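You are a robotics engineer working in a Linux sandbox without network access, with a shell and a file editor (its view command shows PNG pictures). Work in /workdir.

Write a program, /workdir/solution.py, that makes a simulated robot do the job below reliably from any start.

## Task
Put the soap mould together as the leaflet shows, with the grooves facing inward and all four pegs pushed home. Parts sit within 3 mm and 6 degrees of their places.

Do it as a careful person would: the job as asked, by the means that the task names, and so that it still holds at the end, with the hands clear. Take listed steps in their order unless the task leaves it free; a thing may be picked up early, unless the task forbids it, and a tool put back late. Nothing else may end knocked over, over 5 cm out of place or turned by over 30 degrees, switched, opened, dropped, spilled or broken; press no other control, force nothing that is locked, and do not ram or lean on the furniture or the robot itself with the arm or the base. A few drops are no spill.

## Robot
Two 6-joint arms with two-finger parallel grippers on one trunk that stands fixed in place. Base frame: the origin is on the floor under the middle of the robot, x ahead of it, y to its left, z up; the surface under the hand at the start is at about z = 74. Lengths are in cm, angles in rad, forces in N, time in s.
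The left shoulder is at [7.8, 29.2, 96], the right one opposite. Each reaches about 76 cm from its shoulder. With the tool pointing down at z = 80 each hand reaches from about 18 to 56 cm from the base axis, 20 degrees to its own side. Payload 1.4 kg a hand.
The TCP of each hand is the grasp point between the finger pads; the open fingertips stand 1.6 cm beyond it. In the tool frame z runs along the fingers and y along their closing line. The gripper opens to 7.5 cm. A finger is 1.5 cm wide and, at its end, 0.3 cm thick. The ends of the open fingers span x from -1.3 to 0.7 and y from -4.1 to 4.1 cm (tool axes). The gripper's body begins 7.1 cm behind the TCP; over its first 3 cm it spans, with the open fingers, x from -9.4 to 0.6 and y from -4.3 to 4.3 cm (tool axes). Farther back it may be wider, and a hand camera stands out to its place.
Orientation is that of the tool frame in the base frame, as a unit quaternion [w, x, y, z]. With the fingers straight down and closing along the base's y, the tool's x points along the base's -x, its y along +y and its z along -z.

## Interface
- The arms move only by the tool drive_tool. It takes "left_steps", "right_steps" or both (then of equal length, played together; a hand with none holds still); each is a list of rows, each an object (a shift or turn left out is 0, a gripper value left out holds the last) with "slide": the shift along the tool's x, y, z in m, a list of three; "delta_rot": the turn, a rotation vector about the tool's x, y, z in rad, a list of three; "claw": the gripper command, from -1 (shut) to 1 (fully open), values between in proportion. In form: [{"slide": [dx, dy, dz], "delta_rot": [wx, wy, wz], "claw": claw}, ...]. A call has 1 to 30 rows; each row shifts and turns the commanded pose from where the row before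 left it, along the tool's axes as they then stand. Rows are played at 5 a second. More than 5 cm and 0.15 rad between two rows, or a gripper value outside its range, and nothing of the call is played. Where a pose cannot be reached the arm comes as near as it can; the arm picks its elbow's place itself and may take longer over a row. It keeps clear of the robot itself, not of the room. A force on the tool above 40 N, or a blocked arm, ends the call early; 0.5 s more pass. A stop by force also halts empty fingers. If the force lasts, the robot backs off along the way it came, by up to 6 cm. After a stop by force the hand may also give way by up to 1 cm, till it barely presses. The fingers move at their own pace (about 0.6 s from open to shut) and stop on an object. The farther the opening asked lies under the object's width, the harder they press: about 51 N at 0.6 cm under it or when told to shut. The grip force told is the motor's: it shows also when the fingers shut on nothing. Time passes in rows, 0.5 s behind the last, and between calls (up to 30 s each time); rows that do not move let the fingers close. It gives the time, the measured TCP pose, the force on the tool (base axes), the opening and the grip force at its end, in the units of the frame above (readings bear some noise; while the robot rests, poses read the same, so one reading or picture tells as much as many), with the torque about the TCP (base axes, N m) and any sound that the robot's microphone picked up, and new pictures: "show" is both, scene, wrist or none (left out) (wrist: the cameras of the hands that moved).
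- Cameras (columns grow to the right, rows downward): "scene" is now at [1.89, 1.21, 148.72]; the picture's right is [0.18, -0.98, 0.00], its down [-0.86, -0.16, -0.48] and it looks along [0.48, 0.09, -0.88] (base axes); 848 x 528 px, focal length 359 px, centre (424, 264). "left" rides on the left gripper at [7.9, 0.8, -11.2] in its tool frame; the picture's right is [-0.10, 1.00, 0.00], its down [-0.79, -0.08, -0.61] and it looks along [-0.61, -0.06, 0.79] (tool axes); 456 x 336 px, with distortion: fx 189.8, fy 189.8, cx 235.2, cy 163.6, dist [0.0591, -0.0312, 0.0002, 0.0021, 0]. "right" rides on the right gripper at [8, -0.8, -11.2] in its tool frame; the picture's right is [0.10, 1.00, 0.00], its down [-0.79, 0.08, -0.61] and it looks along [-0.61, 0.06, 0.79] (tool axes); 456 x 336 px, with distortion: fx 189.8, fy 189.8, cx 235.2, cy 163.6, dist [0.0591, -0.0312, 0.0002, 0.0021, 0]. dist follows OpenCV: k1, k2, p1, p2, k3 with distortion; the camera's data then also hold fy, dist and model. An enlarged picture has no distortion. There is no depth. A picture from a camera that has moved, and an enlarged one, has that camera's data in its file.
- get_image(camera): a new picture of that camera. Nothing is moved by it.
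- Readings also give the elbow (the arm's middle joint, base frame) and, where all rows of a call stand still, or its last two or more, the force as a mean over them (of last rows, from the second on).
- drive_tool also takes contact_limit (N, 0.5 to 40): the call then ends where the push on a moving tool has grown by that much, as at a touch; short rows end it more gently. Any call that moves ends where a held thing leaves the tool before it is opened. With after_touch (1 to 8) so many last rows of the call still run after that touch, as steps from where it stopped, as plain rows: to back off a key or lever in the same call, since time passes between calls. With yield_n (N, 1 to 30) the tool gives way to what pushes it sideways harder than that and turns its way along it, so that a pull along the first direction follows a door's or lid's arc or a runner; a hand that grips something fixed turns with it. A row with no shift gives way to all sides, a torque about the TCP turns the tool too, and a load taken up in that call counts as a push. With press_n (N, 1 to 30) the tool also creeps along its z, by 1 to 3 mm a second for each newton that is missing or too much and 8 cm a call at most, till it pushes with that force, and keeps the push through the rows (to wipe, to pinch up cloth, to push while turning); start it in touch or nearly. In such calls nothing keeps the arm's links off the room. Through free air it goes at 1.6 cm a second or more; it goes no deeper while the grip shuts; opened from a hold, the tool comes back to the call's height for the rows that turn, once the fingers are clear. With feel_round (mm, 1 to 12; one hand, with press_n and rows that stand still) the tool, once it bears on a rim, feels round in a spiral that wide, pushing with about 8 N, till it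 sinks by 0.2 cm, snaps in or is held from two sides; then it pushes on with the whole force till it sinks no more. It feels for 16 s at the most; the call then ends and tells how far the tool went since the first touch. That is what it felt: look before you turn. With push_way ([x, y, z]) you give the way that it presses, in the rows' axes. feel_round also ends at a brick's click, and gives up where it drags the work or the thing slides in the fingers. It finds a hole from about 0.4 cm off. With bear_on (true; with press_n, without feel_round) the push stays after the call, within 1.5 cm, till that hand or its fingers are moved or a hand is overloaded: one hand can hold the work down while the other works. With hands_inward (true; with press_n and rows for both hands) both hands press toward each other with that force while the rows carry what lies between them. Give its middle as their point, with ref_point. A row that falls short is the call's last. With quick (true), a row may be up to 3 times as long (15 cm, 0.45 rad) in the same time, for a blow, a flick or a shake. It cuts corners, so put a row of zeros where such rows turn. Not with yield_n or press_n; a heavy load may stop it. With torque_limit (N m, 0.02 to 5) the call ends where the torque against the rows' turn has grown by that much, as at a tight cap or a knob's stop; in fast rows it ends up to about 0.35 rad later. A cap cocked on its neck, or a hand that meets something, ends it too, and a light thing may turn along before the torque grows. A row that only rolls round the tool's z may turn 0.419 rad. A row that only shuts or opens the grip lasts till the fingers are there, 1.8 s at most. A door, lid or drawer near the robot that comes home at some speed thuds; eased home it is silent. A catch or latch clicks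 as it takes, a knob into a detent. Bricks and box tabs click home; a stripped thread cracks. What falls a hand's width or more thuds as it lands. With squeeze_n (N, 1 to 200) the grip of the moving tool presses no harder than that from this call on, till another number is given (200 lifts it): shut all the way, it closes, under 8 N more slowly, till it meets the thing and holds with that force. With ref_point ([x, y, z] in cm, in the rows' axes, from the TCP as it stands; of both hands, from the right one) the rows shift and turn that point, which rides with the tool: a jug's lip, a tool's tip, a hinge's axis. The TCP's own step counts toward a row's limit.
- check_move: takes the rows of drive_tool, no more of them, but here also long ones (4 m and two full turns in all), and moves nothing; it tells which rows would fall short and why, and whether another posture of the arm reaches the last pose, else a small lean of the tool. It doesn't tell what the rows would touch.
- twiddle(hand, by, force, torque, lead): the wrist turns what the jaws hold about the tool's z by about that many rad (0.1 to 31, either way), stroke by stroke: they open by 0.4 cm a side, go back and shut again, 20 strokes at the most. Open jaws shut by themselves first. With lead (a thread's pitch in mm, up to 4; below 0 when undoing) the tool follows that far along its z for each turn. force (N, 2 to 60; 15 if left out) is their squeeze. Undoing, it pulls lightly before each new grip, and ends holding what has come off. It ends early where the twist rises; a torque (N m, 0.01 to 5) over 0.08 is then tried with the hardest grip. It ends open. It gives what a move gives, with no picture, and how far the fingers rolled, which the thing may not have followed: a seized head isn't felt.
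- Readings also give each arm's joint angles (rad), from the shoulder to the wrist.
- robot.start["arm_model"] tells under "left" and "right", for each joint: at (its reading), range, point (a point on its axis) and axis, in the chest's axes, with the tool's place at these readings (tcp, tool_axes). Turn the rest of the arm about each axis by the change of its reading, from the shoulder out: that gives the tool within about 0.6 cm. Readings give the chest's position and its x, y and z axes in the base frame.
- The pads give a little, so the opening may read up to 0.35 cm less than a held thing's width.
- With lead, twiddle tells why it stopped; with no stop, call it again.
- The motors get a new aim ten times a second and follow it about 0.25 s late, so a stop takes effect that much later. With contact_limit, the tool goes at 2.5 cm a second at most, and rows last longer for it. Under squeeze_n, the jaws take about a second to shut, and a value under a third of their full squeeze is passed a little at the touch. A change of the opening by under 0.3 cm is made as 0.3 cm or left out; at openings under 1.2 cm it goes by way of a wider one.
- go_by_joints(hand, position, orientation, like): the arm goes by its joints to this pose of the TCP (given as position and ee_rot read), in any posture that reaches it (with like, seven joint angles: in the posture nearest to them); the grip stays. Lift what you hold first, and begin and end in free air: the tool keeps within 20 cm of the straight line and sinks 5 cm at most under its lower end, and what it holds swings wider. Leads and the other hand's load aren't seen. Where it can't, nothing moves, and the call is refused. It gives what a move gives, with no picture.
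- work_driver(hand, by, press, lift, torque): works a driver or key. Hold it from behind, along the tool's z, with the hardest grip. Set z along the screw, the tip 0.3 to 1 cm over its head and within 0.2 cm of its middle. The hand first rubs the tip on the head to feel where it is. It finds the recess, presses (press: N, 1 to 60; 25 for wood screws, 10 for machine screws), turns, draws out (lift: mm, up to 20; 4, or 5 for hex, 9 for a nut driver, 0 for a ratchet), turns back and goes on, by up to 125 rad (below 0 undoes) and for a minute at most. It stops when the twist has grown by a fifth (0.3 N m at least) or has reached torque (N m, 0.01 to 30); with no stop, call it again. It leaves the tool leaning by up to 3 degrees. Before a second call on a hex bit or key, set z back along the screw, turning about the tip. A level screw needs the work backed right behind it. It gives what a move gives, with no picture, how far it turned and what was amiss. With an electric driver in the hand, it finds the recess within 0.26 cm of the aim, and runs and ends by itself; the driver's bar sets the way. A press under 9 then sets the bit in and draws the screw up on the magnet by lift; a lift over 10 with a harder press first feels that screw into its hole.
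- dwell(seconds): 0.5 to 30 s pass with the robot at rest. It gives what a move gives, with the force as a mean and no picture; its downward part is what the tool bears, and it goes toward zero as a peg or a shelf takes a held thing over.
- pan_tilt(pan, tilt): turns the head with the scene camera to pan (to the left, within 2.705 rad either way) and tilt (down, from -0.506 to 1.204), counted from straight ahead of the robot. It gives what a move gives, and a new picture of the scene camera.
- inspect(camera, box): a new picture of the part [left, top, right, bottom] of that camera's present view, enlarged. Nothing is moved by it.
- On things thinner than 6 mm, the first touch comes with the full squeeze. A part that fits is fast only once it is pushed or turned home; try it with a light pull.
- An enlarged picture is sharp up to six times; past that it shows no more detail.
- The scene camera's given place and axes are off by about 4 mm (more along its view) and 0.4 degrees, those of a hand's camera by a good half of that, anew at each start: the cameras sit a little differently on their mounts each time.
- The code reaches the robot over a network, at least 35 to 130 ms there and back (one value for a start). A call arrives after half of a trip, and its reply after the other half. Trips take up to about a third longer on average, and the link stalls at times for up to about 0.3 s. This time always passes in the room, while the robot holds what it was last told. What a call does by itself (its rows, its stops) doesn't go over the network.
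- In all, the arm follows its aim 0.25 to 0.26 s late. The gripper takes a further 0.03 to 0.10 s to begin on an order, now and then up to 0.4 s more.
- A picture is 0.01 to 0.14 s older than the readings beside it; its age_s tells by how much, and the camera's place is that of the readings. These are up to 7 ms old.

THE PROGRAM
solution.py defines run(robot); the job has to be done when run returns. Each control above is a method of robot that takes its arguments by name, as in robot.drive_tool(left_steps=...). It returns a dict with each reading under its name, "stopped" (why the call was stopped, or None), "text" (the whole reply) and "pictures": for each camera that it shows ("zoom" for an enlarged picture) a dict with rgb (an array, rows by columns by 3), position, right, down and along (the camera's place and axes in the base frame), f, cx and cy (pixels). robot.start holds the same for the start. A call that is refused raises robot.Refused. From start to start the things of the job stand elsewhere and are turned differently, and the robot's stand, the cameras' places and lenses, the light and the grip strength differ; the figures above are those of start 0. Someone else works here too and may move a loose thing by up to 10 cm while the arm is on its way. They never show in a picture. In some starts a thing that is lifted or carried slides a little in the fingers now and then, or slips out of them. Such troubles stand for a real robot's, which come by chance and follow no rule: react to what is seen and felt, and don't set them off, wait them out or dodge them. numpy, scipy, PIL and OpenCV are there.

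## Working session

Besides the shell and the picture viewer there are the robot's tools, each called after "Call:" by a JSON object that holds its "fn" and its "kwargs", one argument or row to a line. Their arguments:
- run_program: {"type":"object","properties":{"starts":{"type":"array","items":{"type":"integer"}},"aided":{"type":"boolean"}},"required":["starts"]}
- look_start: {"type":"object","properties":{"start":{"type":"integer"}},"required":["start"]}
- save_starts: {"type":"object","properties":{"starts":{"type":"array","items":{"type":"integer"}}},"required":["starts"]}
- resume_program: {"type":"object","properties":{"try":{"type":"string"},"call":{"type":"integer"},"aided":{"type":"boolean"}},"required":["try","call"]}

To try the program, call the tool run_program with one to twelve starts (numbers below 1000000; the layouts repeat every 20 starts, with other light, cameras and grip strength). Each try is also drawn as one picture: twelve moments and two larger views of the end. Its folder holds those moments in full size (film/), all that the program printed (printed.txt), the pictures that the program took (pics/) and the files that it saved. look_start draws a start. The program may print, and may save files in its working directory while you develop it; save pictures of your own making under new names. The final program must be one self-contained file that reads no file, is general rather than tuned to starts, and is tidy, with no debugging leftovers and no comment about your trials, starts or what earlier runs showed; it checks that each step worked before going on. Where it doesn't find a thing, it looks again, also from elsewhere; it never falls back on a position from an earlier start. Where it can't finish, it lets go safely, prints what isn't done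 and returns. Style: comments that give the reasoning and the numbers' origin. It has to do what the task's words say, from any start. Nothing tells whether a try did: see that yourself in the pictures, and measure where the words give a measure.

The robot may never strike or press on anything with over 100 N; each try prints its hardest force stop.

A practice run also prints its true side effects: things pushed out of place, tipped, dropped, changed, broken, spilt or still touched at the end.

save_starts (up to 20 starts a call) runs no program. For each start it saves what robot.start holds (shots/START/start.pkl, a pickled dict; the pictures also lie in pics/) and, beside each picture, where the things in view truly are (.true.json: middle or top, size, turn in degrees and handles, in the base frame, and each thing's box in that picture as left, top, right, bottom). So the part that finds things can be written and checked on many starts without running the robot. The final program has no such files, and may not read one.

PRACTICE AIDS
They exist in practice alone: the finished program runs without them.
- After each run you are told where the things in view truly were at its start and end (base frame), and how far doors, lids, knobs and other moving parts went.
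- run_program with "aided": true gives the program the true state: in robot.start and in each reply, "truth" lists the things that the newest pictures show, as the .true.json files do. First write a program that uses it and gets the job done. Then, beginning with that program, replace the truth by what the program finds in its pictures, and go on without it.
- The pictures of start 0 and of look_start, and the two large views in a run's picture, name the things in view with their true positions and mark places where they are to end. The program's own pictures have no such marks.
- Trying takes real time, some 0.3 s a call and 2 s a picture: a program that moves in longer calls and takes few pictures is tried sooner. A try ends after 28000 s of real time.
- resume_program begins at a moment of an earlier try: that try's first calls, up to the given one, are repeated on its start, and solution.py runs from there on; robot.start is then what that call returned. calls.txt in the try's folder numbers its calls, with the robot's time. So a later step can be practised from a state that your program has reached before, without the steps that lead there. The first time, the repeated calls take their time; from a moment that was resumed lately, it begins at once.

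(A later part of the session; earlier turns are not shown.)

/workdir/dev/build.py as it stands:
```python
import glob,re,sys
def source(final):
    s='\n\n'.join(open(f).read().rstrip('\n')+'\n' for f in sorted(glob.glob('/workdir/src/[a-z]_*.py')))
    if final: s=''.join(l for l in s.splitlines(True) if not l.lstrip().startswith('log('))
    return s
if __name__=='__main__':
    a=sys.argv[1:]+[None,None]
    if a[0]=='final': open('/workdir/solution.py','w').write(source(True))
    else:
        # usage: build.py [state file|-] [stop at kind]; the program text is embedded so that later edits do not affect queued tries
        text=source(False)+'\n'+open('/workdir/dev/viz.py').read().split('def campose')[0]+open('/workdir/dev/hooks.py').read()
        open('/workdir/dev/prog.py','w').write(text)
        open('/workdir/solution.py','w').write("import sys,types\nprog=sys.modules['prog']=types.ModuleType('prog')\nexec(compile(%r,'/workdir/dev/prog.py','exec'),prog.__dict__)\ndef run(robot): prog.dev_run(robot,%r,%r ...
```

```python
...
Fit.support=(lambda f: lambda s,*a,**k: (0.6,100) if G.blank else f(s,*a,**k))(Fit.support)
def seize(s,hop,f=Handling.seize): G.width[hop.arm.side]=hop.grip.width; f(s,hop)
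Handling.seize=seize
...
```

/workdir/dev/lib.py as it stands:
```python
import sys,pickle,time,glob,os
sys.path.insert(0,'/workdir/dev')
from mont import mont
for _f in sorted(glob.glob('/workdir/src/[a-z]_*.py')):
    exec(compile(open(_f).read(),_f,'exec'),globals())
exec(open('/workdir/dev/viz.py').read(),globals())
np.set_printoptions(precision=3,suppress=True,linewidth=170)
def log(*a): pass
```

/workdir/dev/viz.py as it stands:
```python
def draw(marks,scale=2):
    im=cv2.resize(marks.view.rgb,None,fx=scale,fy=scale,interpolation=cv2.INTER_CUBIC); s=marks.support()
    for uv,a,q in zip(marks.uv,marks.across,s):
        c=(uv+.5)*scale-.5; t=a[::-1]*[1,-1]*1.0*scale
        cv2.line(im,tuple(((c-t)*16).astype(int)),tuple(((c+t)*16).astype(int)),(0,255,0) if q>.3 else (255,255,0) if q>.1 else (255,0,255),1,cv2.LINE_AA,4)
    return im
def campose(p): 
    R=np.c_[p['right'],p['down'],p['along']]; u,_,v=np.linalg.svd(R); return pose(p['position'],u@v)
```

```bash
cd /workdir; python dev/build.py -; cd dev; export OMP_NUM_THREADS=1; (timeout 560 python ghost.py 0,1,2,3 > ../tmp/g1.txt 2>&1 &  timeout 560 python ghost.py 4,5,6,7 > ../tmp/g2.txt 2>&1; wait); cat ../tmp/g1.txt ../tmp/g2.txt | awk '/HOP/{n++;next} /==/{print n; n=0} {print} END{print n}' | cut -c1-150 | head -50
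```

```text
== layout 0
PULL base left 15.0 3.0
PULL batten 2 left 6 35.0 roll -1 9.0 7.9
19
== layout 1
18
== layout 2
Trouble: the side board 1 has its grooves the other way
TROUBLE the side board 1 has its grooves the other way 
Trouble: the side board 1 has its grooves the other way
TROUBLE the side board 1 has its grooves the other way 
SET DOWN side board 1 a free place at (33, 51)
Trouble: the side board 1 has its grooves the other way
TROUBLE the side board 1 has its grooves the other way 
Trouble: the side board 1 has its grooves the other way
TROUBLE the side board 1 has its grooves the other way 
Trouble: the side board 1 has its grooves the other way
TROUBLE the side board 1 has its grooves the other way 
Trouble: the side board 1 has its grooves the other way
TROUBLE the side board 1 has its grooves the other way 
SET DOWN side board 1 a free place at (33, 51)
Trouble: the side board 1 has its grooves the other way
TROUBLE the side board 1 has its grooves the other way 
28
== layout 3
PULL base left 15.0 6.5
PULL batten 2 left 0 30.0 roll 0 9.0 4.8
19
== layout 4
19
== layout 5
19
== layout 6
PULL base left 30.0 6.5
PULL batten 2 left -12 35.0 roll 0 5.5 7.7
Trouble: the side board 2 has its grooves the other way
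TROUBLE the side board 2 has its grooves the other way 
Trouble: the side board 2 has its grooves the other way
TROUBLE the side board 2 has its grooves the other way 
Trouble: the side board 2 has its grooves the other way
TROUBLE the side board 2 has its grooves the other way 
Trouble: the side board 2 has its grooves the other way
TROUBLE the side board 2 has its grooves the other way 
SET DOWN side board 2 a free place at (51, 27)
Trouble: the side board 2 has its grooves the other way
TROUBLE the side board 2 has its grooves the other way 
26
== layout 7
Trouble: the side board 2 has its grooves the other way
```

```bash
cd /workdir; sed -i 's/^def seize(s,hop/lib.groove_sign=(lambda f: lambda *a: 1 if G.blank else f(*a))(lib.groove_sign)\ndef seize(s,hop/' dev/ghost.py; python dev/build.py -; df -h /workdir | tail -1; du -sh runs; rm -rf runs/02[0-8]_*/pics runs/02[0-8]_*/pre*.pkl; du -sh runs
```

```text
/dev/vda        252G   13G   69G  16% /
11G	runs
7.2G	runs
```

Call:
{"fn": "run_program", "kwargs": {
  "starts": [85,86,87,88,89,90,91,92,93,94,95,96]
}}

```text
start 85: the program ran to its end; ended at 841 s after 965 calls; force stops 0; side effects: none; picture: runs/033_start85/film.png
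truly, at the start (base frame, cm): soap mould base middle [40.2, 14.3, 74.9], turned -86.0 degrees; mould end board middle [38.2, -6.6, 77.6], turned -89.0 degrees; mould side board middle [44.1, 35.3, 76.5], turned -1.0 degrees; long divider middle [37.5, 48.6, 77.1], turned -10.0 degrees; top batten middle [58.7, 11.2, 74.6], turned -86.0 degrees; mould end board middle [34.9, -11.2, 77.6], turned -91.0 degrees; mould side board middle [38.9, 40.3, 76.5], turned 3.0 degrees; long divider middle [38.2, 52.8, 77.1], turned -10.0 degrees; top batten middle [45.5, 63.5, 74.6], turned -16.0 degrees; short divider middle [33.8, -21.3, 77.1], turned -69.0 degrees; mould peg middle [62.7, -12.3, 78.2], turned -116.0 degrees; short divider middle [35.1, -24.7, 77.1], turned -69.0 degrees; mould peg middle [61.0, -15.6, 78.2], turned -116.0 degrees; short divider middle [36.4, -28.2, 77.1], turned -69.0 degrees; mould peg middle [59.4, -19.0, 78.2], turned -116.0 degrees; short divider middle [37.7, -31.6, 77.1], turned -69.0 degrees
truly, at the end (base frame, cm): soap mould base middle [40.2, 14.3, 74.9], turned -86.0 degrees; mould end board middle [39.3, 27.1, 78.8], turned 94.0 degrees; mould side board middle [48.3, 14.9, 78.3], turned -86.0 degrees; long divider middle [37.6, 14.1, 78.3], turned -86.0 degrees; top batten middle [45.3, 14.6, 81.5], turned -86.0 degrees; mould end board middle [41.1, 1.4, 78.8], turned -86.0 degrees; mould side board middle [32.1, 13.7, 78.3], turned 94.0 degrees; long divider middle [42.7, 14.5, 78.3], turned -86.0 degrees; top batten middle [35.1, 13.9, 81.4], turned -86.0 degrees; short divider middle [40.7, 7.0, 78.3], turned -86.0 degrees; mould peg middle [50.4, 2.1, 79.5], turned -131.0 degrees; short divider middle [40.3, 11.8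, 78.3], turned -86.0 degrees; mould peg middle [31.9, 0.8, 79.5], turned -25.0 degrees; short divider middle [40.0, 16.7, 78.3], turned -86.0 degrees; mould peg middle [30.0, 26.5, 79.5], turned -26.0 degrees; short divider middle [39.7, 21.6, 78.3], turned -86.0 degrees

start 86: the program ran to its end; ended at 940 s after 1046 calls; force stops 0; side effects: none; picture: runs/033_start86/film.png
truly, at the start (base frame, cm): soap mould base middle [48.2, 6.2, 74.9], turned -94.0 degrees; mould end board middle [57.0, -14.5, 77.6], turned -95.0 degrees; mould side board middle [49.6, 27.2, 76.5], turned -3.0 degrees; long divider middle [51.0, 37.5, 77.1], turned 6.0 degrees; top batten middle [65.2, 7.9, 74.6], turned -85.0 degrees; mould end board middle [52.5, -19.7, 77.6], turned -92.0 degrees; mould side board middle [50.5, 31.5, 76.5], turned 0.0 degrees; long divider middle [50.5, 41.7, 77.1], turned 6.0 degrees; top batten middle [51.7, 54.2, 74.6], turned 29.0 degrees; short divider middle [44.3, -30.4, 77.1], turned -110.0 degrees; mould peg middle [58.4, -31.4, 78.2], turned -96.0 degrees; short divider middle [43.0, -33.9, 77.1], turned -110.0 degrees; mould peg middle [58.1, -35.1, 78.2], turned -96.0 degrees; short divider middle [41.8, -37.4, 77.1], turned -110.0 degrees; mould peg middle [57.7, -38.8, 78.2], turned -96.0 degrees; short divider middle [40.5, -40.8, 77.1], turned -110.0 degrees
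truly, at the end (base frame, cm): soap mould base middle [43.1, 6.2, 74.9], turned -92.0 degrees; mould end board middle [42.6, -6.8, 78.8], turned -92.0 degrees; mould side board middle [51.2, 5.8, 78.3], turned -92.0 degrees; long divider middle [45.7, 6.0, 78.3], turned -92.0 degrees; top batten middle [38.1, 6.3, 81.4], turned -93.0 degrees; mould end board middle [43.7, 19.0, 78.8], turned 88.0 degrees; mould side board middle [35.0, 6.5, 78.3], turned 88.0 degrees; long divider middle [40.6, 6.3, 78.3], turned -92.0 degrees; top batten middle [48.3, 6.0, 81.4], turned -92.0 degrees; short divider middle [43.3, 8.7, 78.3], turned -92.0 degrees; mould peg middle [33.3, -6.4, 79.5], turned -3.0 degrees; short divider middle [42.9, -1.1, 78.3], turned -93.0 degrees; mould peg middle [51.9, -7.1, 79.5], turned -63.0 degrees; short divider middle [43.6, 13.5, 78.3], turned -92.0 degrees; mould peg middle [34.5, 19.5, 79.5], turned 13.0 degrees; short divider middle [43.0, 3.7, 78.3], turned -93.0 degrees

start 87: the program ran to its end; ended at 789 s after 887 calls; force stops 0; side effects: none; picture: runs/033_start87/film.png
truly, at the start (base frame, cm): soap mould base middle [38.4, 7.2, 74.9], turned -89.0 degrees; mould end board middle [31.4, -15.2, 77.6], turned -102.0 degrees; mould side board middle [38.7, 57.4, 76.5], turned -176.0 degrees; long divider middle [40.5, 39.2, 77.1], turned 1.0 degrees; top batten middle [58.1, -1.8, 74.6], turned 98.0 degrees; mould end board middle [38.8, -22.0, 77.6], turned -88.0 degrees; mould side board middle [65.0, 28.5, 76.5], turned -174.0 degrees; long divider middle [40.4, 43.4, 77.1], turned 1.0 degrees; top batten middle [40.1, 50.1, 74.6], turned 4.0 degrees; short divider middle [37.0, -28.3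, 77.1], turned -100.0 degrees; mould peg middle [51.8, -30.7, 78.2], turned -76.0 degrees; short divider middle [36.4, -32.0, 77.1], turned -100.0 degrees; mould peg middle [52.7, -34.3, 78.2], turned -76.0 degrees; short divider middle [35.7, -35.6, 77.1], turned -100.0 degrees; mould peg middle [53.6, -37.9, 78.2], turned -76.0 degrees; short divider middle [35.1, -39.2, 77.1], turned -100.0 degrees
truly, at the end (base frame, cm): soap mould base middle [38.4, 7.2, 74.9], turned -89.0 degrees; mould end board middle [38.3, 20.1, 78.8], turned 91.0 degrees; mould side board middle [46.5, 7.4, 78.3], turned -89.0 degrees; long divider middle [41.0, 7.3, 78.3], turned -89.0 degrees; top batten middle [33.4, 7.1, 81.4], turned 91.0 degrees; mould end board middle [38.6, -5.7, 78.8], turned -89.0 degrees; mould side board middle [30.3, 7.2, 78.3], turned 91.0 degrees; long divider middle [35.9, 7.3, 78.3], turned -89.0 degrees; top batten middle [43.6, 7.4, 81.5], turned -89.0 degrees; short divider middle [38.6, 0.0, 78.3], turned -89.0 degrees; mould peg middle [29.4, -5.8, 79.5], turned 106.0 degrees; short divider middle [38.4, 14.7, 78.3], turned -89.0 degrees; mould peg middle [47.9, -5.5, 79.5], turned 46.0 degrees; short divider middle [38.6, 4.9, 78.3], turned -89.0 degrees; mould peg middle [29.0, 20.0, 79.5], turned 61.0 degrees; short divider middle [38.5, 9.8, 78.3], turned -89.0 degrees
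Trouble: the end board 2 is no longer in the right hand

start 88: the program ran to its end; ended at 817 s after 916 calls; force stops 0; side effects: none; picture: runs/033_start88/film.png
truly, at the start (base frame, cm): soap mould base middle [43.3, 9.7, 74.9], turned -92.0 degrees; mould end board middle [43.3, -11.9, 77.6], turned -90.0 degrees; mould side board middle [46.0, 32.1, 76.5], turned 4.0 degrees; long divider middle [52.8, 43.1, 77.1], turned -3.0 degrees; top batten middle [62.6, 8.8, 74.6], turned -101.0 degrees; mould end board middle [46.4, -15.9, 77.6], turned -91.0 degrees; mould side board middle [44.8, 37.7, 76.5], turned -1.0 degrees; long divider middle [53.0, 47.3, 77.1], turned -3.0 degrees; top batten middle [49.4, 53.5, 74.6], turned 175.0 degrees; short divider middle [41.8, -24.1, 77.1], turned -86.0 degrees; mould peg middle [59.8, -25.2, 78.2], turned -112.0 degrees; short divider middle [42.0, -27.8, 77.1], turned -86.0 degrees; mould peg middle [58.4, -28.7, 78.2], turned -112.0 degrees; short divider middle [42.3, -31.5, 77.1], turned -86.0 degrees; mould peg middle [57.1, -32.1, 78.2], turned -112.0 degrees; short divider middle [42.6, -35.1, 77.1], turned -86.0 degrees
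truly, at the end (base frame, cm): soap mould base middle [38.8, 9.7, 74.9], turned -93.0 degrees; mould end board middle [38.2, -3.2, 78.8], turned -93.0 degrees; mould side board middle [46.9, 9.2, 78.3], turned -93.0 degrees; long divider middle [41.4, 9.5, 78.3], turned -93.0 degrees; top batten middle [33.8, 10.0, 81.4], turned -93.0 degrees; mould end board middle [39.5, 22.5, 78.8], turned 87.0 degrees; mould side board middle [30.6, 10.0, 78.3], turned 87.0 degrees; long divider middle [36.3, 9.7, 78.3], turned -93.0 degrees; top batten middle [43.9, 9.3, 81.4], turned 87.0 degrees; short divider middle [38.5, 2.3, 78.3], turned -93.0 degrees; mould peg middle [28.8, -2.8, 79.5], turned -33.0 degrees; short divider middle [38.8, 7.2, 78.3], turned -93.0 degrees; mould peg middle [47.4, -3.7, 79.5], turned -123.0 degrees; short divider middle [39.0, 12.0, 78.3], turned -93.0 degrees; mould peg middle [30.1, 22.9, 79.5], turned -18.0 degrees; short divider middle [39.3, 17.0, 78.3], turned -93.0 degrees
Trouble: the side board 1 is no longer in the left hand

start 89: the program ran to its end; ended at 866 s after 1011 calls; force stops 0; side effects: none; picture: runs/033_start89/film.png
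truly, at the start (base frame, cm): soap mould base middle [43.0, 15.3, 74.9], turned -89.0 degrees; mould end board middle [45.0, -5.7, 77.6], turned -90.0 degrees; mould side board middle [43.3, 36.0, 76.5], turned 5.0 degrees; long divider middle [48.0, 48.6, 77.1], turned -15.0 degrees; top batten middle [59.6, 17.0, 74.6], turned -97.0 degrees; mould end board middle [57.6, -10.3, 77.6], turned -95.0 degrees; mould side board middle [45.5, 41.5, 76.5], turned 0.0 degrees; long divider middle [49.0, 52.6, 77.1], turned -15.0 degrees; top batten middle [50.3, 67.3, 74.6], turned 0.0 degrees; short divider middle [34.9, -12.9, 77.1], turned -87.0 degrees; mould peg middle [60.8, -16.8, 78.2], turned -94.0 degrees; short divider middle [35.0, -16.6, 77.1], turned -87.0 degrees; mould peg middle [60.6, -20.5, 78.2], turned -94.0 degrees; short divider middle [35.2, -20.3, 77.1], turned -87.0 degrees; mould peg middle [60.3, -24.2, 78.2], turned -94.0 degrees; short divider middle [35.4, -24.0, 77.1], turned -87.0 degrees
truly, at the end (base frame, cm): soap mould base middle [40.5, 15.0, 74.9], turned -88.0 degrees; mould end board middle [40.1, 27.9, 78.8], turned 92.0 degrees; mould side board middle [32.3, 14.8, 78.3], turned 92.0 degrees; long divider middle [38.1, 14.9, 78.3], turned -88.0 degrees; top batten middle [35.5, 14.9, 81.5], turned -88.0 degrees; mould end board middle [40.9, 2.2, 78.8], turned -88.0 degrees; mould side board middle [48.7, 15.2, 78.3], turned -88.0 degrees; long divider middle [43.1, 15.1, 78.3], turned -88.0 degrees; top batten middle [45.7, 15.2, 81.5], turned -88.0 degrees; short divider middle [40.6, 12.6, 78.3], turned -88.0 degrees; mould peg middle [31.6, 2.0, 79.5], turned -14.0 degrees; short divider middle [40.4, 22.4, 78.3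], turned -88.0 degrees; mould peg middle [50.2, 2.5, 79.5], turned -59.0 degrees; short divider middle [40.8, 7.7, 78.3], turned -88.0 degrees; mould peg middle [30.8, 27.6, 79.5], turned -28.0 degrees; short divider middle [40.6, 17.5, 78.3], turned -88.0 degrees

start 90: the program ran to its end; ended at 836 s after 964 calls; force stops 0; side effects: none; picture: runs/033_start90/film.png
truly, at the start (base frame, cm): soap mould base middle [40.2, 10.8, 74.9], turned -92.0 degrees; mould end board middle [54.8, -11.1, 77.6], turned -87.0 degrees; mould side board middle [42.5, 33.2, 76.5], turned 1.0 degrees; long divider middle [49.3, 45.4, 77.1], turned 3.0 degrees; top batten middle [59.1, 12.3, 74.6], turned -91.0 degrees; mould end board middle [41.3, -16.9, 77.6], turned -90.0 degrees; mould side board middle [44.4, 39.2, 76.5], turned 0.0 degrees; long divider middle [49.1, 49.6, 77.1], turned 3.0 degrees; top batten middle [55.2, 61.8, 74.6], turned -173.0 degrees; short divider middle [42.5, -23.4, 77.1], turned -88.0 degrees; mould peg middle [61.2, -16.8, 78.2], turned -72.0 degrees; short divider middle [42.6, -27.1, 77.1], turned -88.0 degrees; mould peg middle [62.4, -20.3, 78.2], turned -72.0 degrees; short divider middle [42.7, -30.8, 77.1], turned -88.0 degrees; mould peg middle [63.6, -23.8, 78.2], turned -72.0 degrees; short divider middle [42.8, -34.5, 77.1], turned -88.0 degrees
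truly, at the end (base frame, cm): soap mould base middle [40.2, 10.8, 74.9], turned -92.0 degrees; mould end board middle [39.8, -2.1, 78.8], turned -92.0 degrees; mould side board middle [32.1, 11.1, 78.3], turned 88.0 degrees; long divider middle [42.8, 10.7, 78.3], turned -92.0 degrees; top batten middle [35.1, 10.9, 81.4], turned -92.0 degrees; mould end board middle [40.7, 23.7, 78.8], turned 88.0 degrees; mould side board middle [48.4, 10.5, 78.3], turned -92.0 degrees; long divider middle [37.7, 10.9, 78.3], turned -92.0 degrees; top batten middle [45.4, 10.5, 81.4], turned 88.0 degrees; short divider middle [40.0, 3.4, 78.3], turned -92.0 degrees; mould peg middle [50.0, 23.3, 79.5], turned 118.0 degrees; short divider middle [40.3, 8.4, 78.3], turned -92.0 degrees; mould peg middle [49.1, -2.5, 79.5], turned -92.0 degrees; short divider middle [40.3, 13.2, 78.3], turned -92.0 degrees; mould peg middle [31.5, 24.1, 79.5], turned -17.0 degrees; short divider middle [40.5, 18.1, 78.3], turned -92.0 degrees

start 91: the program ran to its end; ended at 868 s after 923 calls; force stops 0; side effects: none; picture: runs/033_start91/film.png
truly, at the start (base frame, cm): soap mould base middle [48.1, 24.7, 74.9], turned -92.0 degrees; mould end board middle [70.6, 17.1, 77.6], turned 175.0 degrees; mould side board middle [51.8, 47.1, 76.5], turned -175.0 degrees; long divider middle [44.9, 57.8, 77.1], turned -1.0 degrees; top batten middle [64.9, 13.0, 74.6], turned 94.0 degrees; mould end board middle [45.8, 1.9, 77.6], turned -98.0 degrees; mould side board middle [50.1, 52.5, 76.5], turned 1.0 degrees; long divider middle [45.0, 62.0, 77.1], turned -1.0 degrees; top batten middle [49.1, 74.1, 74.6], turned -23.0 degrees; short divider middle [44.6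, -10.3, 77.1], turned -103.0 degrees; mould peg middle [60.5, -5.2, 78.2], turned -102.0 degrees; short divider middle [43.7, -13.9, 77.1], turned -103.0 degrees; mould peg middle [59.7, -8.9, 78.2], turned -102.0 degrees; short divider middle [42.8, -17.5, 77.1], turned -103.0 degrees; mould peg middle [58.9, -12.5, 78.2], turned -102.0 degrees; short divider middle [42.0, -21.1, 77.1], turned -103.0 degrees
truly, at the end (base frame, cm): soap mould base middle [43.3, 25.0, 74.9], turned -92.0 degrees; mould end board middle [42.9, 12.1, 78.8], turned -92.0 degrees; mould side board middle [35.3, 25.3, 78.3], turned 88.0 degrees; long divider middle [46.0, 24.9, 78.3], turned -92.0 degrees; top batten middle [38.3, 25.3, 81.4], turned 88.0 degrees; mould end board middle [43.8, 37.9, 78.8], turned 88.0 degrees; mould side board middle [51.5, 24.8, 78.3], turned -92.0 degrees; long divider middle [40.9, 25.1, 78.3], turned -92.0 degrees; top batten middle [48.5, 24.9, 81.4], turned -92.0 degrees; short divider middle [43.2, 17.6, 78.3], turned -92.0 degrees; mould peg middle [53.1, 37.6, 79.5], turned -137.0 degrees; short divider middle [43.4, 22.6, 78.3], turned -92.0 degrees; mould peg middle [34.6, 38.2, 79.5], turned -107.0 degrees; short divider middle [43.6, 27.5, 78.3], turned -92.0 degrees; mould peg middle [33.6, 12.5, 79.5], turned -32.0 degrees; short divider middle [43.7, 32.4, 78.3], turned -92.0 degrees

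start 92: the program ran to its end; ended at 764 s after 834 calls; force stops 0; side effects: none; picture: runs/033_start92/film.png
truly, at the start (base frame, cm): soap mould base middle [45.5, 6.9, 74.9], turned -87.0 degrees; mould end board middle [56.8, -16.6, 77.6], turned 94.0 degrees; mould side board middle [48.2, 27.2, 76.5], turned 179.0 degrees; long divider middle [45.1, 36.2, 77.1], turned 6.0 degrees; top batten middle [63.9, 8.2, 74.6], turned -77.0 degrees; mould end board middle [50.0, -20.9, 77.6], turned -90.0 degrees; mould side board middle [51.0, 31.1, 76.5], turned 0.0 degrees; long divider middle [44.7, 40.4, 77.1], turned 6.0 degrees; top batten middle [49.2, 57.6, 74.6], turned -141.0 degrees; short divider middle [45.2, -31.5, 77.1], turned -123.0 degrees; mould peg middle [68.2, -23.7, 78.2], turned -105.0 degrees; short divider middle [43.1, -34.6, 77.1], turned -123.0 degrees; mould peg middle [67.3, -27.2, 78.2], turned -105.0 degrees; short divider middle [41.1, -37.7, 77.1], turned -123.0 degrees; mould peg middle [66.3, -30.8, 78.2], turned -105.0 degrees; short divider middle [39.1, -40.8, 77.1], turned -123.0 degrees
truly, at the end (base frame, cm): soap mould base middle [42.9, 6.5, 74.9], turned -86.0 degrees; mould end board middle [42.0, 19.4, 78.8], turned 94.0 degrees; mould side board middle [34.8, 6.0, 78.3], turned 94.0 degrees; long divider middle [40.4, 6.4, 78.3], turned -86.0 degrees; top batten middle [37.9, 6.2, 81.4], turned -86.0 degrees; mould end board middle [43.8, -6.4, 78.8], turned -86.0 degrees; mould side board middle [51.0, 7.1, 78.3], turned -86.0 degrees; long divider middle [45.5, 6.7, 78.3], turned -86.0 degrees; top batten middle [48.0, 6.9, 81.4], turned 94.0 degrees; short divider middle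 [43.5, -0.7, 78.3], turned -86.0 degrees; mould peg middle [53.1, -5.7, 79.5], turned -131.0 degrees; short divider middle [43.1, 4.1, 78.3], turned -86.0 degrees; mould peg middle [34.5, -7.0, 79.5], turned -11.0 degrees; short divider middle [42.7, 9.0, 78.3], turned -86.0 degrees; mould peg middle [32.7, 18.8, 79.5], turned -11.0 degrees; short divider middle [42.4, 13.9, 78.3], turned -86.0 degrees

start 93: the program ran to its end; ended at 915 s after 1003 calls; force stops 0; side effects: none; picture: runs/033_start93/film.png
truly, at the start (base frame, cm): soap mould base middle [40.5, 22.0, 74.9], turned 87.0 degrees; mould end board middle [53.6, 0.3, 77.6], turned -81.0 degrees; mould side board middle [48.2, 42.0, 76.5], turned 3.0 degrees; long divider middle [43.2, 53.8, 77.1], turned -1.0 degrees; top batten middle [62.2, 20.1, 74.6], turned -86.0 degrees; mould end board middle [37.8, -6.6, 77.6], turned -97.0 degrees; mould side board middle [45.8, 47.6, 76.5], turned -5.0 degrees; long divider middle [43.3, 58.0, 77.1], turned -1.0 degrees; top batten middle [54.3, 67.7, 74.6], turned 172.0 degrees; short divider middle [38.3, -15.4, 77.1], turned -93.0 degrees; mould peg middle [58.9, -7.1, 78.2], turned -121.0 degrees; short divider middle [38.1, -19.1, 77.1], turned -93.0 degrees; mould peg middle [57.0, -10.3, 78.2], turned -121.0 degrees; short divider middle [37.9, -22.8, 77.1], turned -93.0 degrees; mould peg middle [55.1, -13.5, 78.2], turned -121.0 degrees; short divider middle [37.8, -26.5, 77.1], turned -93.0 degrees
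truly, at the end (base frame, cm): soap mould base middle [38.8, 22.1, 74.9], turned 87.0 degrees; mould end board middle [38.3, 9.2, 78.8], turned -93.0 degrees; mould side board middle [47.0, 21.7, 78.3], turned -93.0 degrees; long divider middle [41.5, 21.9, 78.3], turned -93.0 degrees; top batten middle [44.0, 21.8, 81.5], turned -93.0 degrees; mould end board middle [39.5, 34.9, 78.8], turned 87.0 degrees; mould side board middle [30.7, 22.5, 78.3], turned 87.0 degrees; long divider middle [36.4, 22.2, 78.3], turned -93.0 degrees; top batten middle [33.9, 22.3, 81.4], turned 87.0 degrees; short divider middle [38.6, 14.8, 78.3], turned -93.0 degrees; mould peg middle [48.7, 34.6, 79.5], turned -153.0 degrees; short divider middle [38.8, 19.6, 78.3], turned -93.0 degrees; mould peg middle [30.1, 35.4, 79.5], turned -4.0 degrees; short divider middle [39.3, 29.4, 78.3], turned -93.0 degrees; mould peg middle [29.0, 9.5, 79.5], turned -48.0 degrees; short divider middle [39.0, 24.5, 78.3], turned -93.0 degrees

start 94: the program ran to its end; ended at 1017 s after 1106 calls; force stops 0; side effects: none; picture: runs/033_start94/film.png
truly, at the start (base frame, cm): soap mould base middle [43.6, 20.7, 74.9], turned -101.0 degrees; mould end board middle [62.1, -10.3, 77.6], turned 13.0 degrees; mould side board middle [46.4, 42.3, 76.5], turned 0.0 degrees; long divider middle [46.6, 52.6, 77.1], turned 9.0 degrees; top batten middle [63.9, 24.3, 74.6], turned -100.0 degrees; mould end board middle [40.2, -4.4, 77.6], turned -92.0 degrees; mould side board middle [47.7, 46.9, 76.5], turned 0.0 degrees; long divider middle [46.0, 56.7, 77.1], turned 9.0 degrees; top batten middle [50.4, 69.1, 74.6], turned -24.0 degrees; short divider middle [35.1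, -12.3, 77.1], turned -77.0 degrees; mould peg middle [52.4, -16.5, 78.2], turned -76.0 degrees; short divider middle [35.9, -15.9, 77.1], turned -77.0 degrees; mould peg middle [53.3, -20.1, 78.2], turned -76.0 degrees; short divider middle [36.8, -19.5, 77.1], turned -77.0 degrees; mould peg middle [54.2, -23.7, 78.2], turned -76.0 degrees; short divider middle [37.6, -23.1, 77.1], turned -77.0 degrees
truly, at the end (base frame, cm): soap mould base middle [39.6, 21.6, 74.9], turned -101.0 degrees; mould end board middle [37.2, 9.0, 78.8], turned -101.0 degrees; mould side board middle [31.7, 23.2, 78.3], turned 79.0 degrees; long divider middle [42.1, 21.2, 78.3], turned -101.0 degrees; top batten middle [34.7, 22.7, 81.4], turned -101.0 degrees; mould end board middle [42.1, 34.3, 78.8], turned 79.0 degrees; mould side board middle [47.6, 20.1, 78.3], turned -101.0 degrees; long divider middle [37.1, 22.1, 78.3], turned -101.0 degrees; top batten middle [44.7, 20.8, 81.4], turned -101.0 degrees; short divider middle [38.2, 14.4, 78.3], turned -101.0 degrees; mould peg middle [51.2, 32.6, 79.5], turned -101.0 degrees; short divider middle [39.2, 19.2, 78.3], turned -101.0 degrees; mould peg middle [28.0, 10.7, 79.5], turned 49.0 degrees; short divider middle [41.0, 28.8, 78.3], turned -101.0 degrees; mould peg middle [46.3, 7.3, 79.5], turned 19.0 degrees; short divider middle [40.1, 24.0, 78.3], turned -101.0 degrees

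start 95: the program ran to its end; ended at 782 s after 886 calls; force stops 0; side effects: none; picture: runs/033_start95/film.png
truly, at the start (base frame, cm): soap mould base middle [37.6, 24.2, 74.9], turned -91.0 degrees; mould end board middle [40.3, 2.0, 77.6], turned -106.0 degrees; mould side board middle [44.0, 43.3, 76.5], turned 0.0 degrees; long divider middle [42.1, 53.3, 77.1], turned -7.0 degrees; top batten middle [57.0, 16.2, 74.6], turned -83.0 degrees; mould end board middle [44.9, -6.1, 77.6], turned 98.0 degrees; mould side board middle [43.1, 47.6, 76.5], turned -3.0 degrees; long divider middle [42.6, 57.5, 77.1], turned -7.0 degrees; top batten middle [48.4, 69.8, 74.6], turned 178.0 degrees; short divider middle [33.2, -15.6, 77.1], turned -109.0 degrees; mould peg middle [49.6, -13.3, 78.2], turned -60.0 degrees; short divider middle [32.0, -19.1, 77.1], turned -109.0 degrees; mould peg middle [51.4, -16.6, 78.2], turned -60.0 degrees; short divider middle [30.8, -22.6, 77.1], turned -109.0 degrees; mould peg middle [53.3, -19.8, 78.2], turned -60.0 degrees; short divider middle [29.6, -26.1, 77.1], turned -109.0 degrees
truly, at the end (base frame, cm): soap mould base middle [37.6, 24.2, 74.9], turned -91.0 degrees; mould end board middle [37.3, 11.4, 78.8], turned -91.0 degrees; mould side board middle [45.7, 24.1, 78.3], turned -91.0 degrees; long divider middle [40.2, 24.2, 78.3], turned -91.0 degrees; top batten middle [42.7, 24.2, 81.4], turned -91.0 degrees; mould end board middle [37.8, 37.1, 78.8], turned 89.0 degrees; mould side board middle [29.5, 24.4, 78.3], turned 89.0 degrees; long divider middle [35.1, 24.3, 78.3], turned -91.0 degrees; top batten middle [32.5, 24.4, 81.4], turned 89.0 degrees; short divider middle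 [37.4, 16.9, 78.3], turned -91.0 degrees; mould peg middle [47.1, 37.0, 79.5], turned -76.0 degrees; short divider middle [37.6, 21.8, 78.3], turned -91.0 degrees; mould peg middle [28.6, 37.4, 79.5], turned 58.0 degrees; short divider middle [37.8, 31.6, 78.3], turned -91.0 degrees; mould peg middle [28.0, 11.4, 79.5], turned 44.0 degrees; short divider middle [37.7, 26.7, 78.3], turned -91.0 degrees

start 96: the program ran to its end; ended at 723 s after 847 calls; force stops 0; side effects: none; picture: runs/033_start96/film.png
truly, at the start (base frame, cm): soap mould base middle [41.8, 23.8, 74.9], turned -90.0 degrees; mould end board middle [39.5, 4.5, 77.6], turned -92.0 degrees; mould side board middle [39.0, 45.6, 76.5], turned -1.0 degrees; long divider middle [47.5, 56.9, 77.1], turned -9.0 degrees; top batten middle [58.0, 26.9, 74.6], turned -94.0 degrees; mould end board middle [38.6, -0.2, 77.6], turned -95.0 degrees; mould side board middle [40.7, 49.9, 76.5], turned -4.0 degrees; long divider middle [48.1, 61.0, 77.1], turned -9.0 degrees; top batten middle [49.3, 71.9, 74.6], turned -170.0 degrees; short divider middle [31.1, -6.4, 77.1], turned -86.0 degrees; mould peg middle [49.8, -7.0, 78.2], turned -79.0 degrees; short divider middle [31.3, -10.1, 77.1], turned -86.0 degrees; mould peg middle [50.5, -10.6, 78.2], turned -79.0 degrees; short divider middle [31.6, -13.8, 77.1], turned -86.0 degrees; mould peg middle [51.3, -14.2, 78.2], turned -79.0 degrees; short divider middle [31.8, -17.5, 77.1], turned -86.0 degrees
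truly, at the end (base frame, cm): soap mould base middle [41.8, 23.8, 74.9], turned -90.0 degrees; mould end board middle [41.9, 10.9, 78.8], turned -90.0 degrees; mould side board middle [33.7, 23.8, 78.3], turned 90.0 degrees; long divider middle [44.4, 23.9, 78.3], turned -90.0 degrees; top batten middle [47.0, 23.8, 81.4], turned -90.0 degrees; mould end board middle [41.8, 36.7, 78.8], turned 90.0 degrees; mould side board middle [50.0, 23.9, 78.3], turned -90.0 degrees; long divider middle [39.3, 23.9, 78.3], turned -90.0 degrees; top batten middle [36.8, 23.7, 81.4], turned 90.0 degrees; short divider middle [41.9, 21.4, 78.3], turned -90.0 degrees; mould peg middle [51.3, 11.0, 79.5], turned -120.0 degrees; short divider middle [41.9, 16.5, 78.3], turned -90.0 degrees; mould peg middle [51.1, 36.8, 79.5], turned -89.0 degrees; short divider middle [41.8, 26.2, 78.3], turned -90.0 degrees; mould peg middle [32.5, 36.6, 79.5], turned -74.0 degrees; short divider middle [41.8, 31.2, 78.3], turned -90.0 degrees
```

```bash
cd /workdir; ls runs/033_start85 | grep -v "^look\|^pre\|^state"; cp -r src src_033; python dev/build.py final; cp solution.py data/solution_033.py; for r in runs/033*; do echo "$r hops $(grep -c ' HOP' $r/log.txt) retries $(grep ' stage' $r/log.txt | grep -vc 'try 0') maxtry $(grep -o 'try [0-9]*' $r/log.txt | sort -k2 -n | tail -1) press $(grep -c PRESS $r/log.txt) weak $(grep -c weak $r/log.txt) wide $(grep -c wide $r/log.txt) $(grep TROUBLE $r/log.txt | cut -c1-80 | tr '\n' ';') $(tail -1 $r/log.txt)"; done
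```

```text
calls.txt
film
film.png
log.txt
pics
printed.txt
solution.py
runs/033_start85 hops 19 retries 8 maxtry try 3 press 0 weak 0 wide 0  3046 END 965
runs/033_start86 hops 19 retries 6 maxtry try 5 press 1 weak 0 wide 0  3166 END 1046
runs/033_start87 hops 18 retries 1 maxtry try 1 press 0 weak 0 wide 0  321 TROUBLE the end board 2 is no longer in the right hand ; 2786 END 887
runs/033_start88 hops 19 retries 1 maxtry try 1 press 0 weak 0 wide 1  680 TROUBLE the side board 1 is no longer in the left hand ; 2905 END 916
runs/033_start89 hops 19 retries 10 maxtry try 3 press 0 weak 4 wide 0  2970 END 1011
runs/033_start90 hops 19 retries 3 maxtry try 2 press 0 weak 0 wide 0  2935 END 964
runs/033_start91 hops 18 retries 0 maxtry try 0 press 0 weak 0 wide 0  2984 END 923
runs/033_start92 hops 16 retries 4 maxtry try 1 press 0 weak 3 wide 0  2697 END 834
runs/033_start93 hops 19 retries 5 maxtry try 4 press 0 weak 0 wide 0  3084 END 1003
runs/033_start94 hops 21 retries 4 maxtry try 1 press 0 weak 1 wide 0  3210 END 1106
runs/033_start95 hops 18 retries 0 maxtry try 0 press 0 weak 0 wide 0  2726 END 886
runs/033_start96 hops 17 retries 0 maxtry try 0 press 0 weak 3 wide 0  2560 END 847
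```

View /workdir/runs/033_start86/film.png

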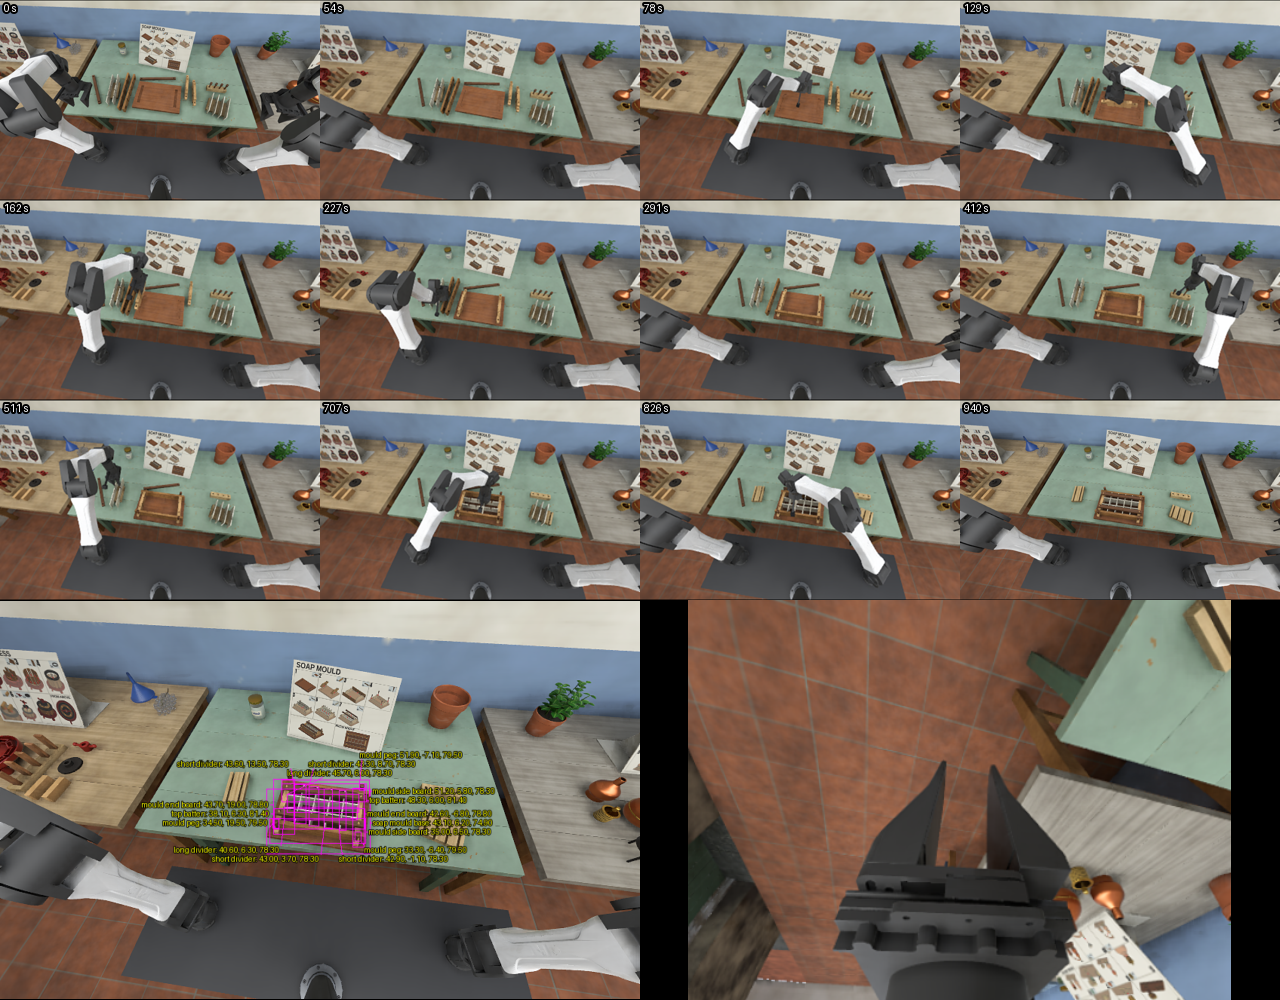

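```bash
cd /workdir; for f in runs/0[123]*/log.txt; do r=$(basename $(dirname $f)); s=${r#*start}; [ ${#s} -le 3 ] || continue; awk -v r=$r '/ HOP /{h=$0; sub(/^ *[0-9]+ HOP /,"",h); sub(/, heading.*->/," ->",h)} /DROP/{d=1} /no longer in/{if(!d){on=1; hh=h}; d=0} on&&/ search /{s=$0; sub(/^ *[0-9]+ search /,"",s); print r, substr(hh,1,60), "|", s; on=0}' $f; done | sed -E 's/(\.[0-9])[0-9]/\1/g' | cut -c1-160
```

```text
017_start24 side board 2 left at 0 -> side board at (0, -8) 4.0 1 | side board 2 True [39.8 36.3 74.0] 179.5
018_start28 end board 2 right at 0 -> end board at (-13, 0) 4.0 1 | end board 2 True [44.9 -15.2 74.0] -0.6
018_start28 end board 2 right at 0 -> end board at (-13, 0) 4.0 1 | end board 2 True [44.9 -15.1 74.0] -1.0
018_start32 end board 2 right at 4 -> end board at (-13, 0) 7.2 1 | end board 2 False [53.7 -11.5 74.0] 5.9
021_start41 side board 2 left at -6 -> side board at (0, 8) 9.7 1 | side board 2 0.4 False [40.4 26.6 74.0] -179.3 0.0
021_start42 end board 1 left at 0 -> end board at (13, 0) 4.0 1 | end board 1 0.5 True [33.7 4.3 74.0] 88.6 0.3
021_start43 end board 1 left at 0 -> end board at (-13, 0) 4.0 1 | end board 1 0.5 True [40.0 15.1 74.0] 64.4 0.5
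021_start43 end board 1 left at 0 -> end board at (-13, 0) 4.0 1 | end board 1 0.5 True [39.1 14.7 75.8] 64.5 0.6
021_start46 side board 1 left at 4 -> a free place at (51, -21) 11.5 2 | side board 1 0.5 False [49.0 31.4 74.0] 179.3 0.0
021_start49 end board 1 left at 0 -> a free place at (39, 12) 8.1 2 | end board 1 0.6 False [44.6 -5.4 74.0] 1.0 0.0
024_start44 end board 2 right at 0 -> end board at (-13, 0) 5.1 1 | end board 2 0.4 True [54.2 -18.7 74.7] -89.1 54.4
025_start63 end board 1 left at 0 -> end board at (-13, 0) 4.0 1 | end board 1 0.5 True [39.4 14.8 76.7] 60.4 89.4
025_start73 short divider 3 left at -1 -> short divider at (-2, 0) 7.2  | short divider 3 0.8 True [45.8 -0.4 74.3] 179.1 90.5
025_start74 batten 1 left at 0 -> batten at (0, -5) 4.3 1 | batten 1 0.6 False [48.9 65.2 74.0] 169.5 0.0
025_start76 end board 1 left at 0 -> a free place at (36, 24) 8.0 2 | end board 1 0.5 True [37.8 19.3 75.8] 68.3 0.1
025_start76 end board 1 left at 0 -> end board at (13, 0) 4.0 1 | end board 1 0.5 True [37.9 19.4 75.8] 72.7 0.1
033_start87 end board 2 right at 0 -> end board at (-13, 0) 4.0 1 | end board 2 0.4 True [38.9 -20.7 74.9] 7.8 89.6
033_start88 side board 1 left at -4 -> side board at (0, 8) 9.1 1 | side board 1 0.5 False [46.8 37.8 74.0] -177.2 0.0
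```

```bash
cd /workdir; grep -n -B4 "no longer in" runs/033_start8[78]/log.txt runs/025_start{63,73,74,76}/log.txt runs/021_start4[12369]/log.txt runs/024_start44/log.txt | grep -E "move .* [0-9]+ gap|TROUBLE" | grep -B1 TROUBLE | grep -v "TROUBLE\|^--" | sed -E 's/runs.//; s/.log.txt-[0-9]*-//; s/\|[^]]*//' | cut -c1-150; grep -h "no longer" runs/030*/printed.txt runs/02[0-7]*/printed.txt | sort | uniq -c
```

```text
033_start87 321    move r 12 gap 0.00 by [-0.27 16.27 10.67] lag [ 0.66 -14.20 -0.00 ] F [-1, -1, 0] stopped in row 8 (right hand): the held thing lef
033_start88 680    move l 30 gap 0.00 by [-22.10 -23.39 10.33] lag [22.70 23.52  7.96 ] F [-2, -1, -1] stopped in row 8 (left hand): the held thing le
025_start63 314    move l 16 gap 0.00 by [-0.49 -11.36 8.82] lag [ 0.42 11.40 -0.48 ] F [0, 0, 0] stopped in row 5 (left hand): the held thing left th
025_start731301    move l 20 gap 0.00 by [1.09 38.76 7.85] lag [ 6.39 -14.24  3.48 ] F [2, -2, 1] stopped in row 14 (left hand): the held thing left t
025_start741856    move l 22 gap 0.00 by [-2.54 -41.24 10.53] lag [ 2.33 41.03 -0.97 ] F [-2, -2, -1] stopped in row 6 (left hand): the held thing lef
025_start76 186    move l 22 gap 0.00 by [-2.83 19.46 10.71] lag [ 0.96 -2.36  0.23 ] F [1, 0, 0] stopped in row 20 (left hand): the held thing left t
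025_start76 243    move l 24 gap 0.00 by [2.64 16.69 8.77] lag [-2.68 -16.49 -0.56 ] F [0, 0, -1] stopped in row 5 (left hand): the held thing left th
021_start41 251    move l 22 gap 0.00 by [-21.06 -13.61 10.79] lag [21.02 13.53 -4.12 ] F [-1, 0, -1] stopped in row 4 (left hand): the held thing lef
021_start42 196    move l 18 gap 0.00 by [8.90 13.09 8.78] lag [-6.88 -10.72  0.10 ] F [-2, 1, -2] stopped in row 9 (left hand): the held thing left t
021_start43 244    move l 16 gap 0.00 by [-1.18 -11.13 8.91] lag [ 1.09 11.11 -1.44 ] F [-2, 1, 0] stopped in row 5 (left hand): the held thing left t
021_start43 280    move l 17 gap 0.00 by [-1.15 -10.95 8.87] lag [ 1.31 10.60 -0.05 ] F [1, 0, 0] stopped in row 6 (left hand): the held thing left th
021_start46 375    move l 27 gap 0.00 by [1.98 -50.68 11.17] lag [-1.57 49.51 -0.13 ] F [0, 0, 1] stopped in row 8 (left hand): the held thing left th
021_start49 192    move l 17 gap 0.00 by [-4.77 17.40 10.03] lag [ 4.74 -17.38 -2.92 ] F [-1, 1, -1] stopped in row 4 (left hand): the held thing left
024_start44 115    move l 11 gap 1.75 by [0.12 -0.16 1.40] lag [ 0.01  0.15 -0.08 ] F [0, 0, 0] 
024_start44 257    move r 25 gap 0.00 by [-23.71 26.79 10.54] lag [19.94 -21.01  1.00 ] F [0, -1, 0] stopped in row 10 (right hand): the held thing le
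      2 Trouble: the batten 1 is no longer in the left hand
     11 Trouble: the end board 1 is no longer in the left hand
      1 Trouble: the end board 1 is no longer in the right hand
      1 Trouble: the end board 2 is no longer in the left hand
      1 Trouble: the end board 2 is no longer in the right hand
      1 Trouble: the short divider 3 is no longer in the left hand
      4 Trouble: the side board 1 is no longer in the left hand
      1 Trouble: the side board 1 is no longer in the right hand
      7 Trouble: the side board 2 is no longer in the left hand
```

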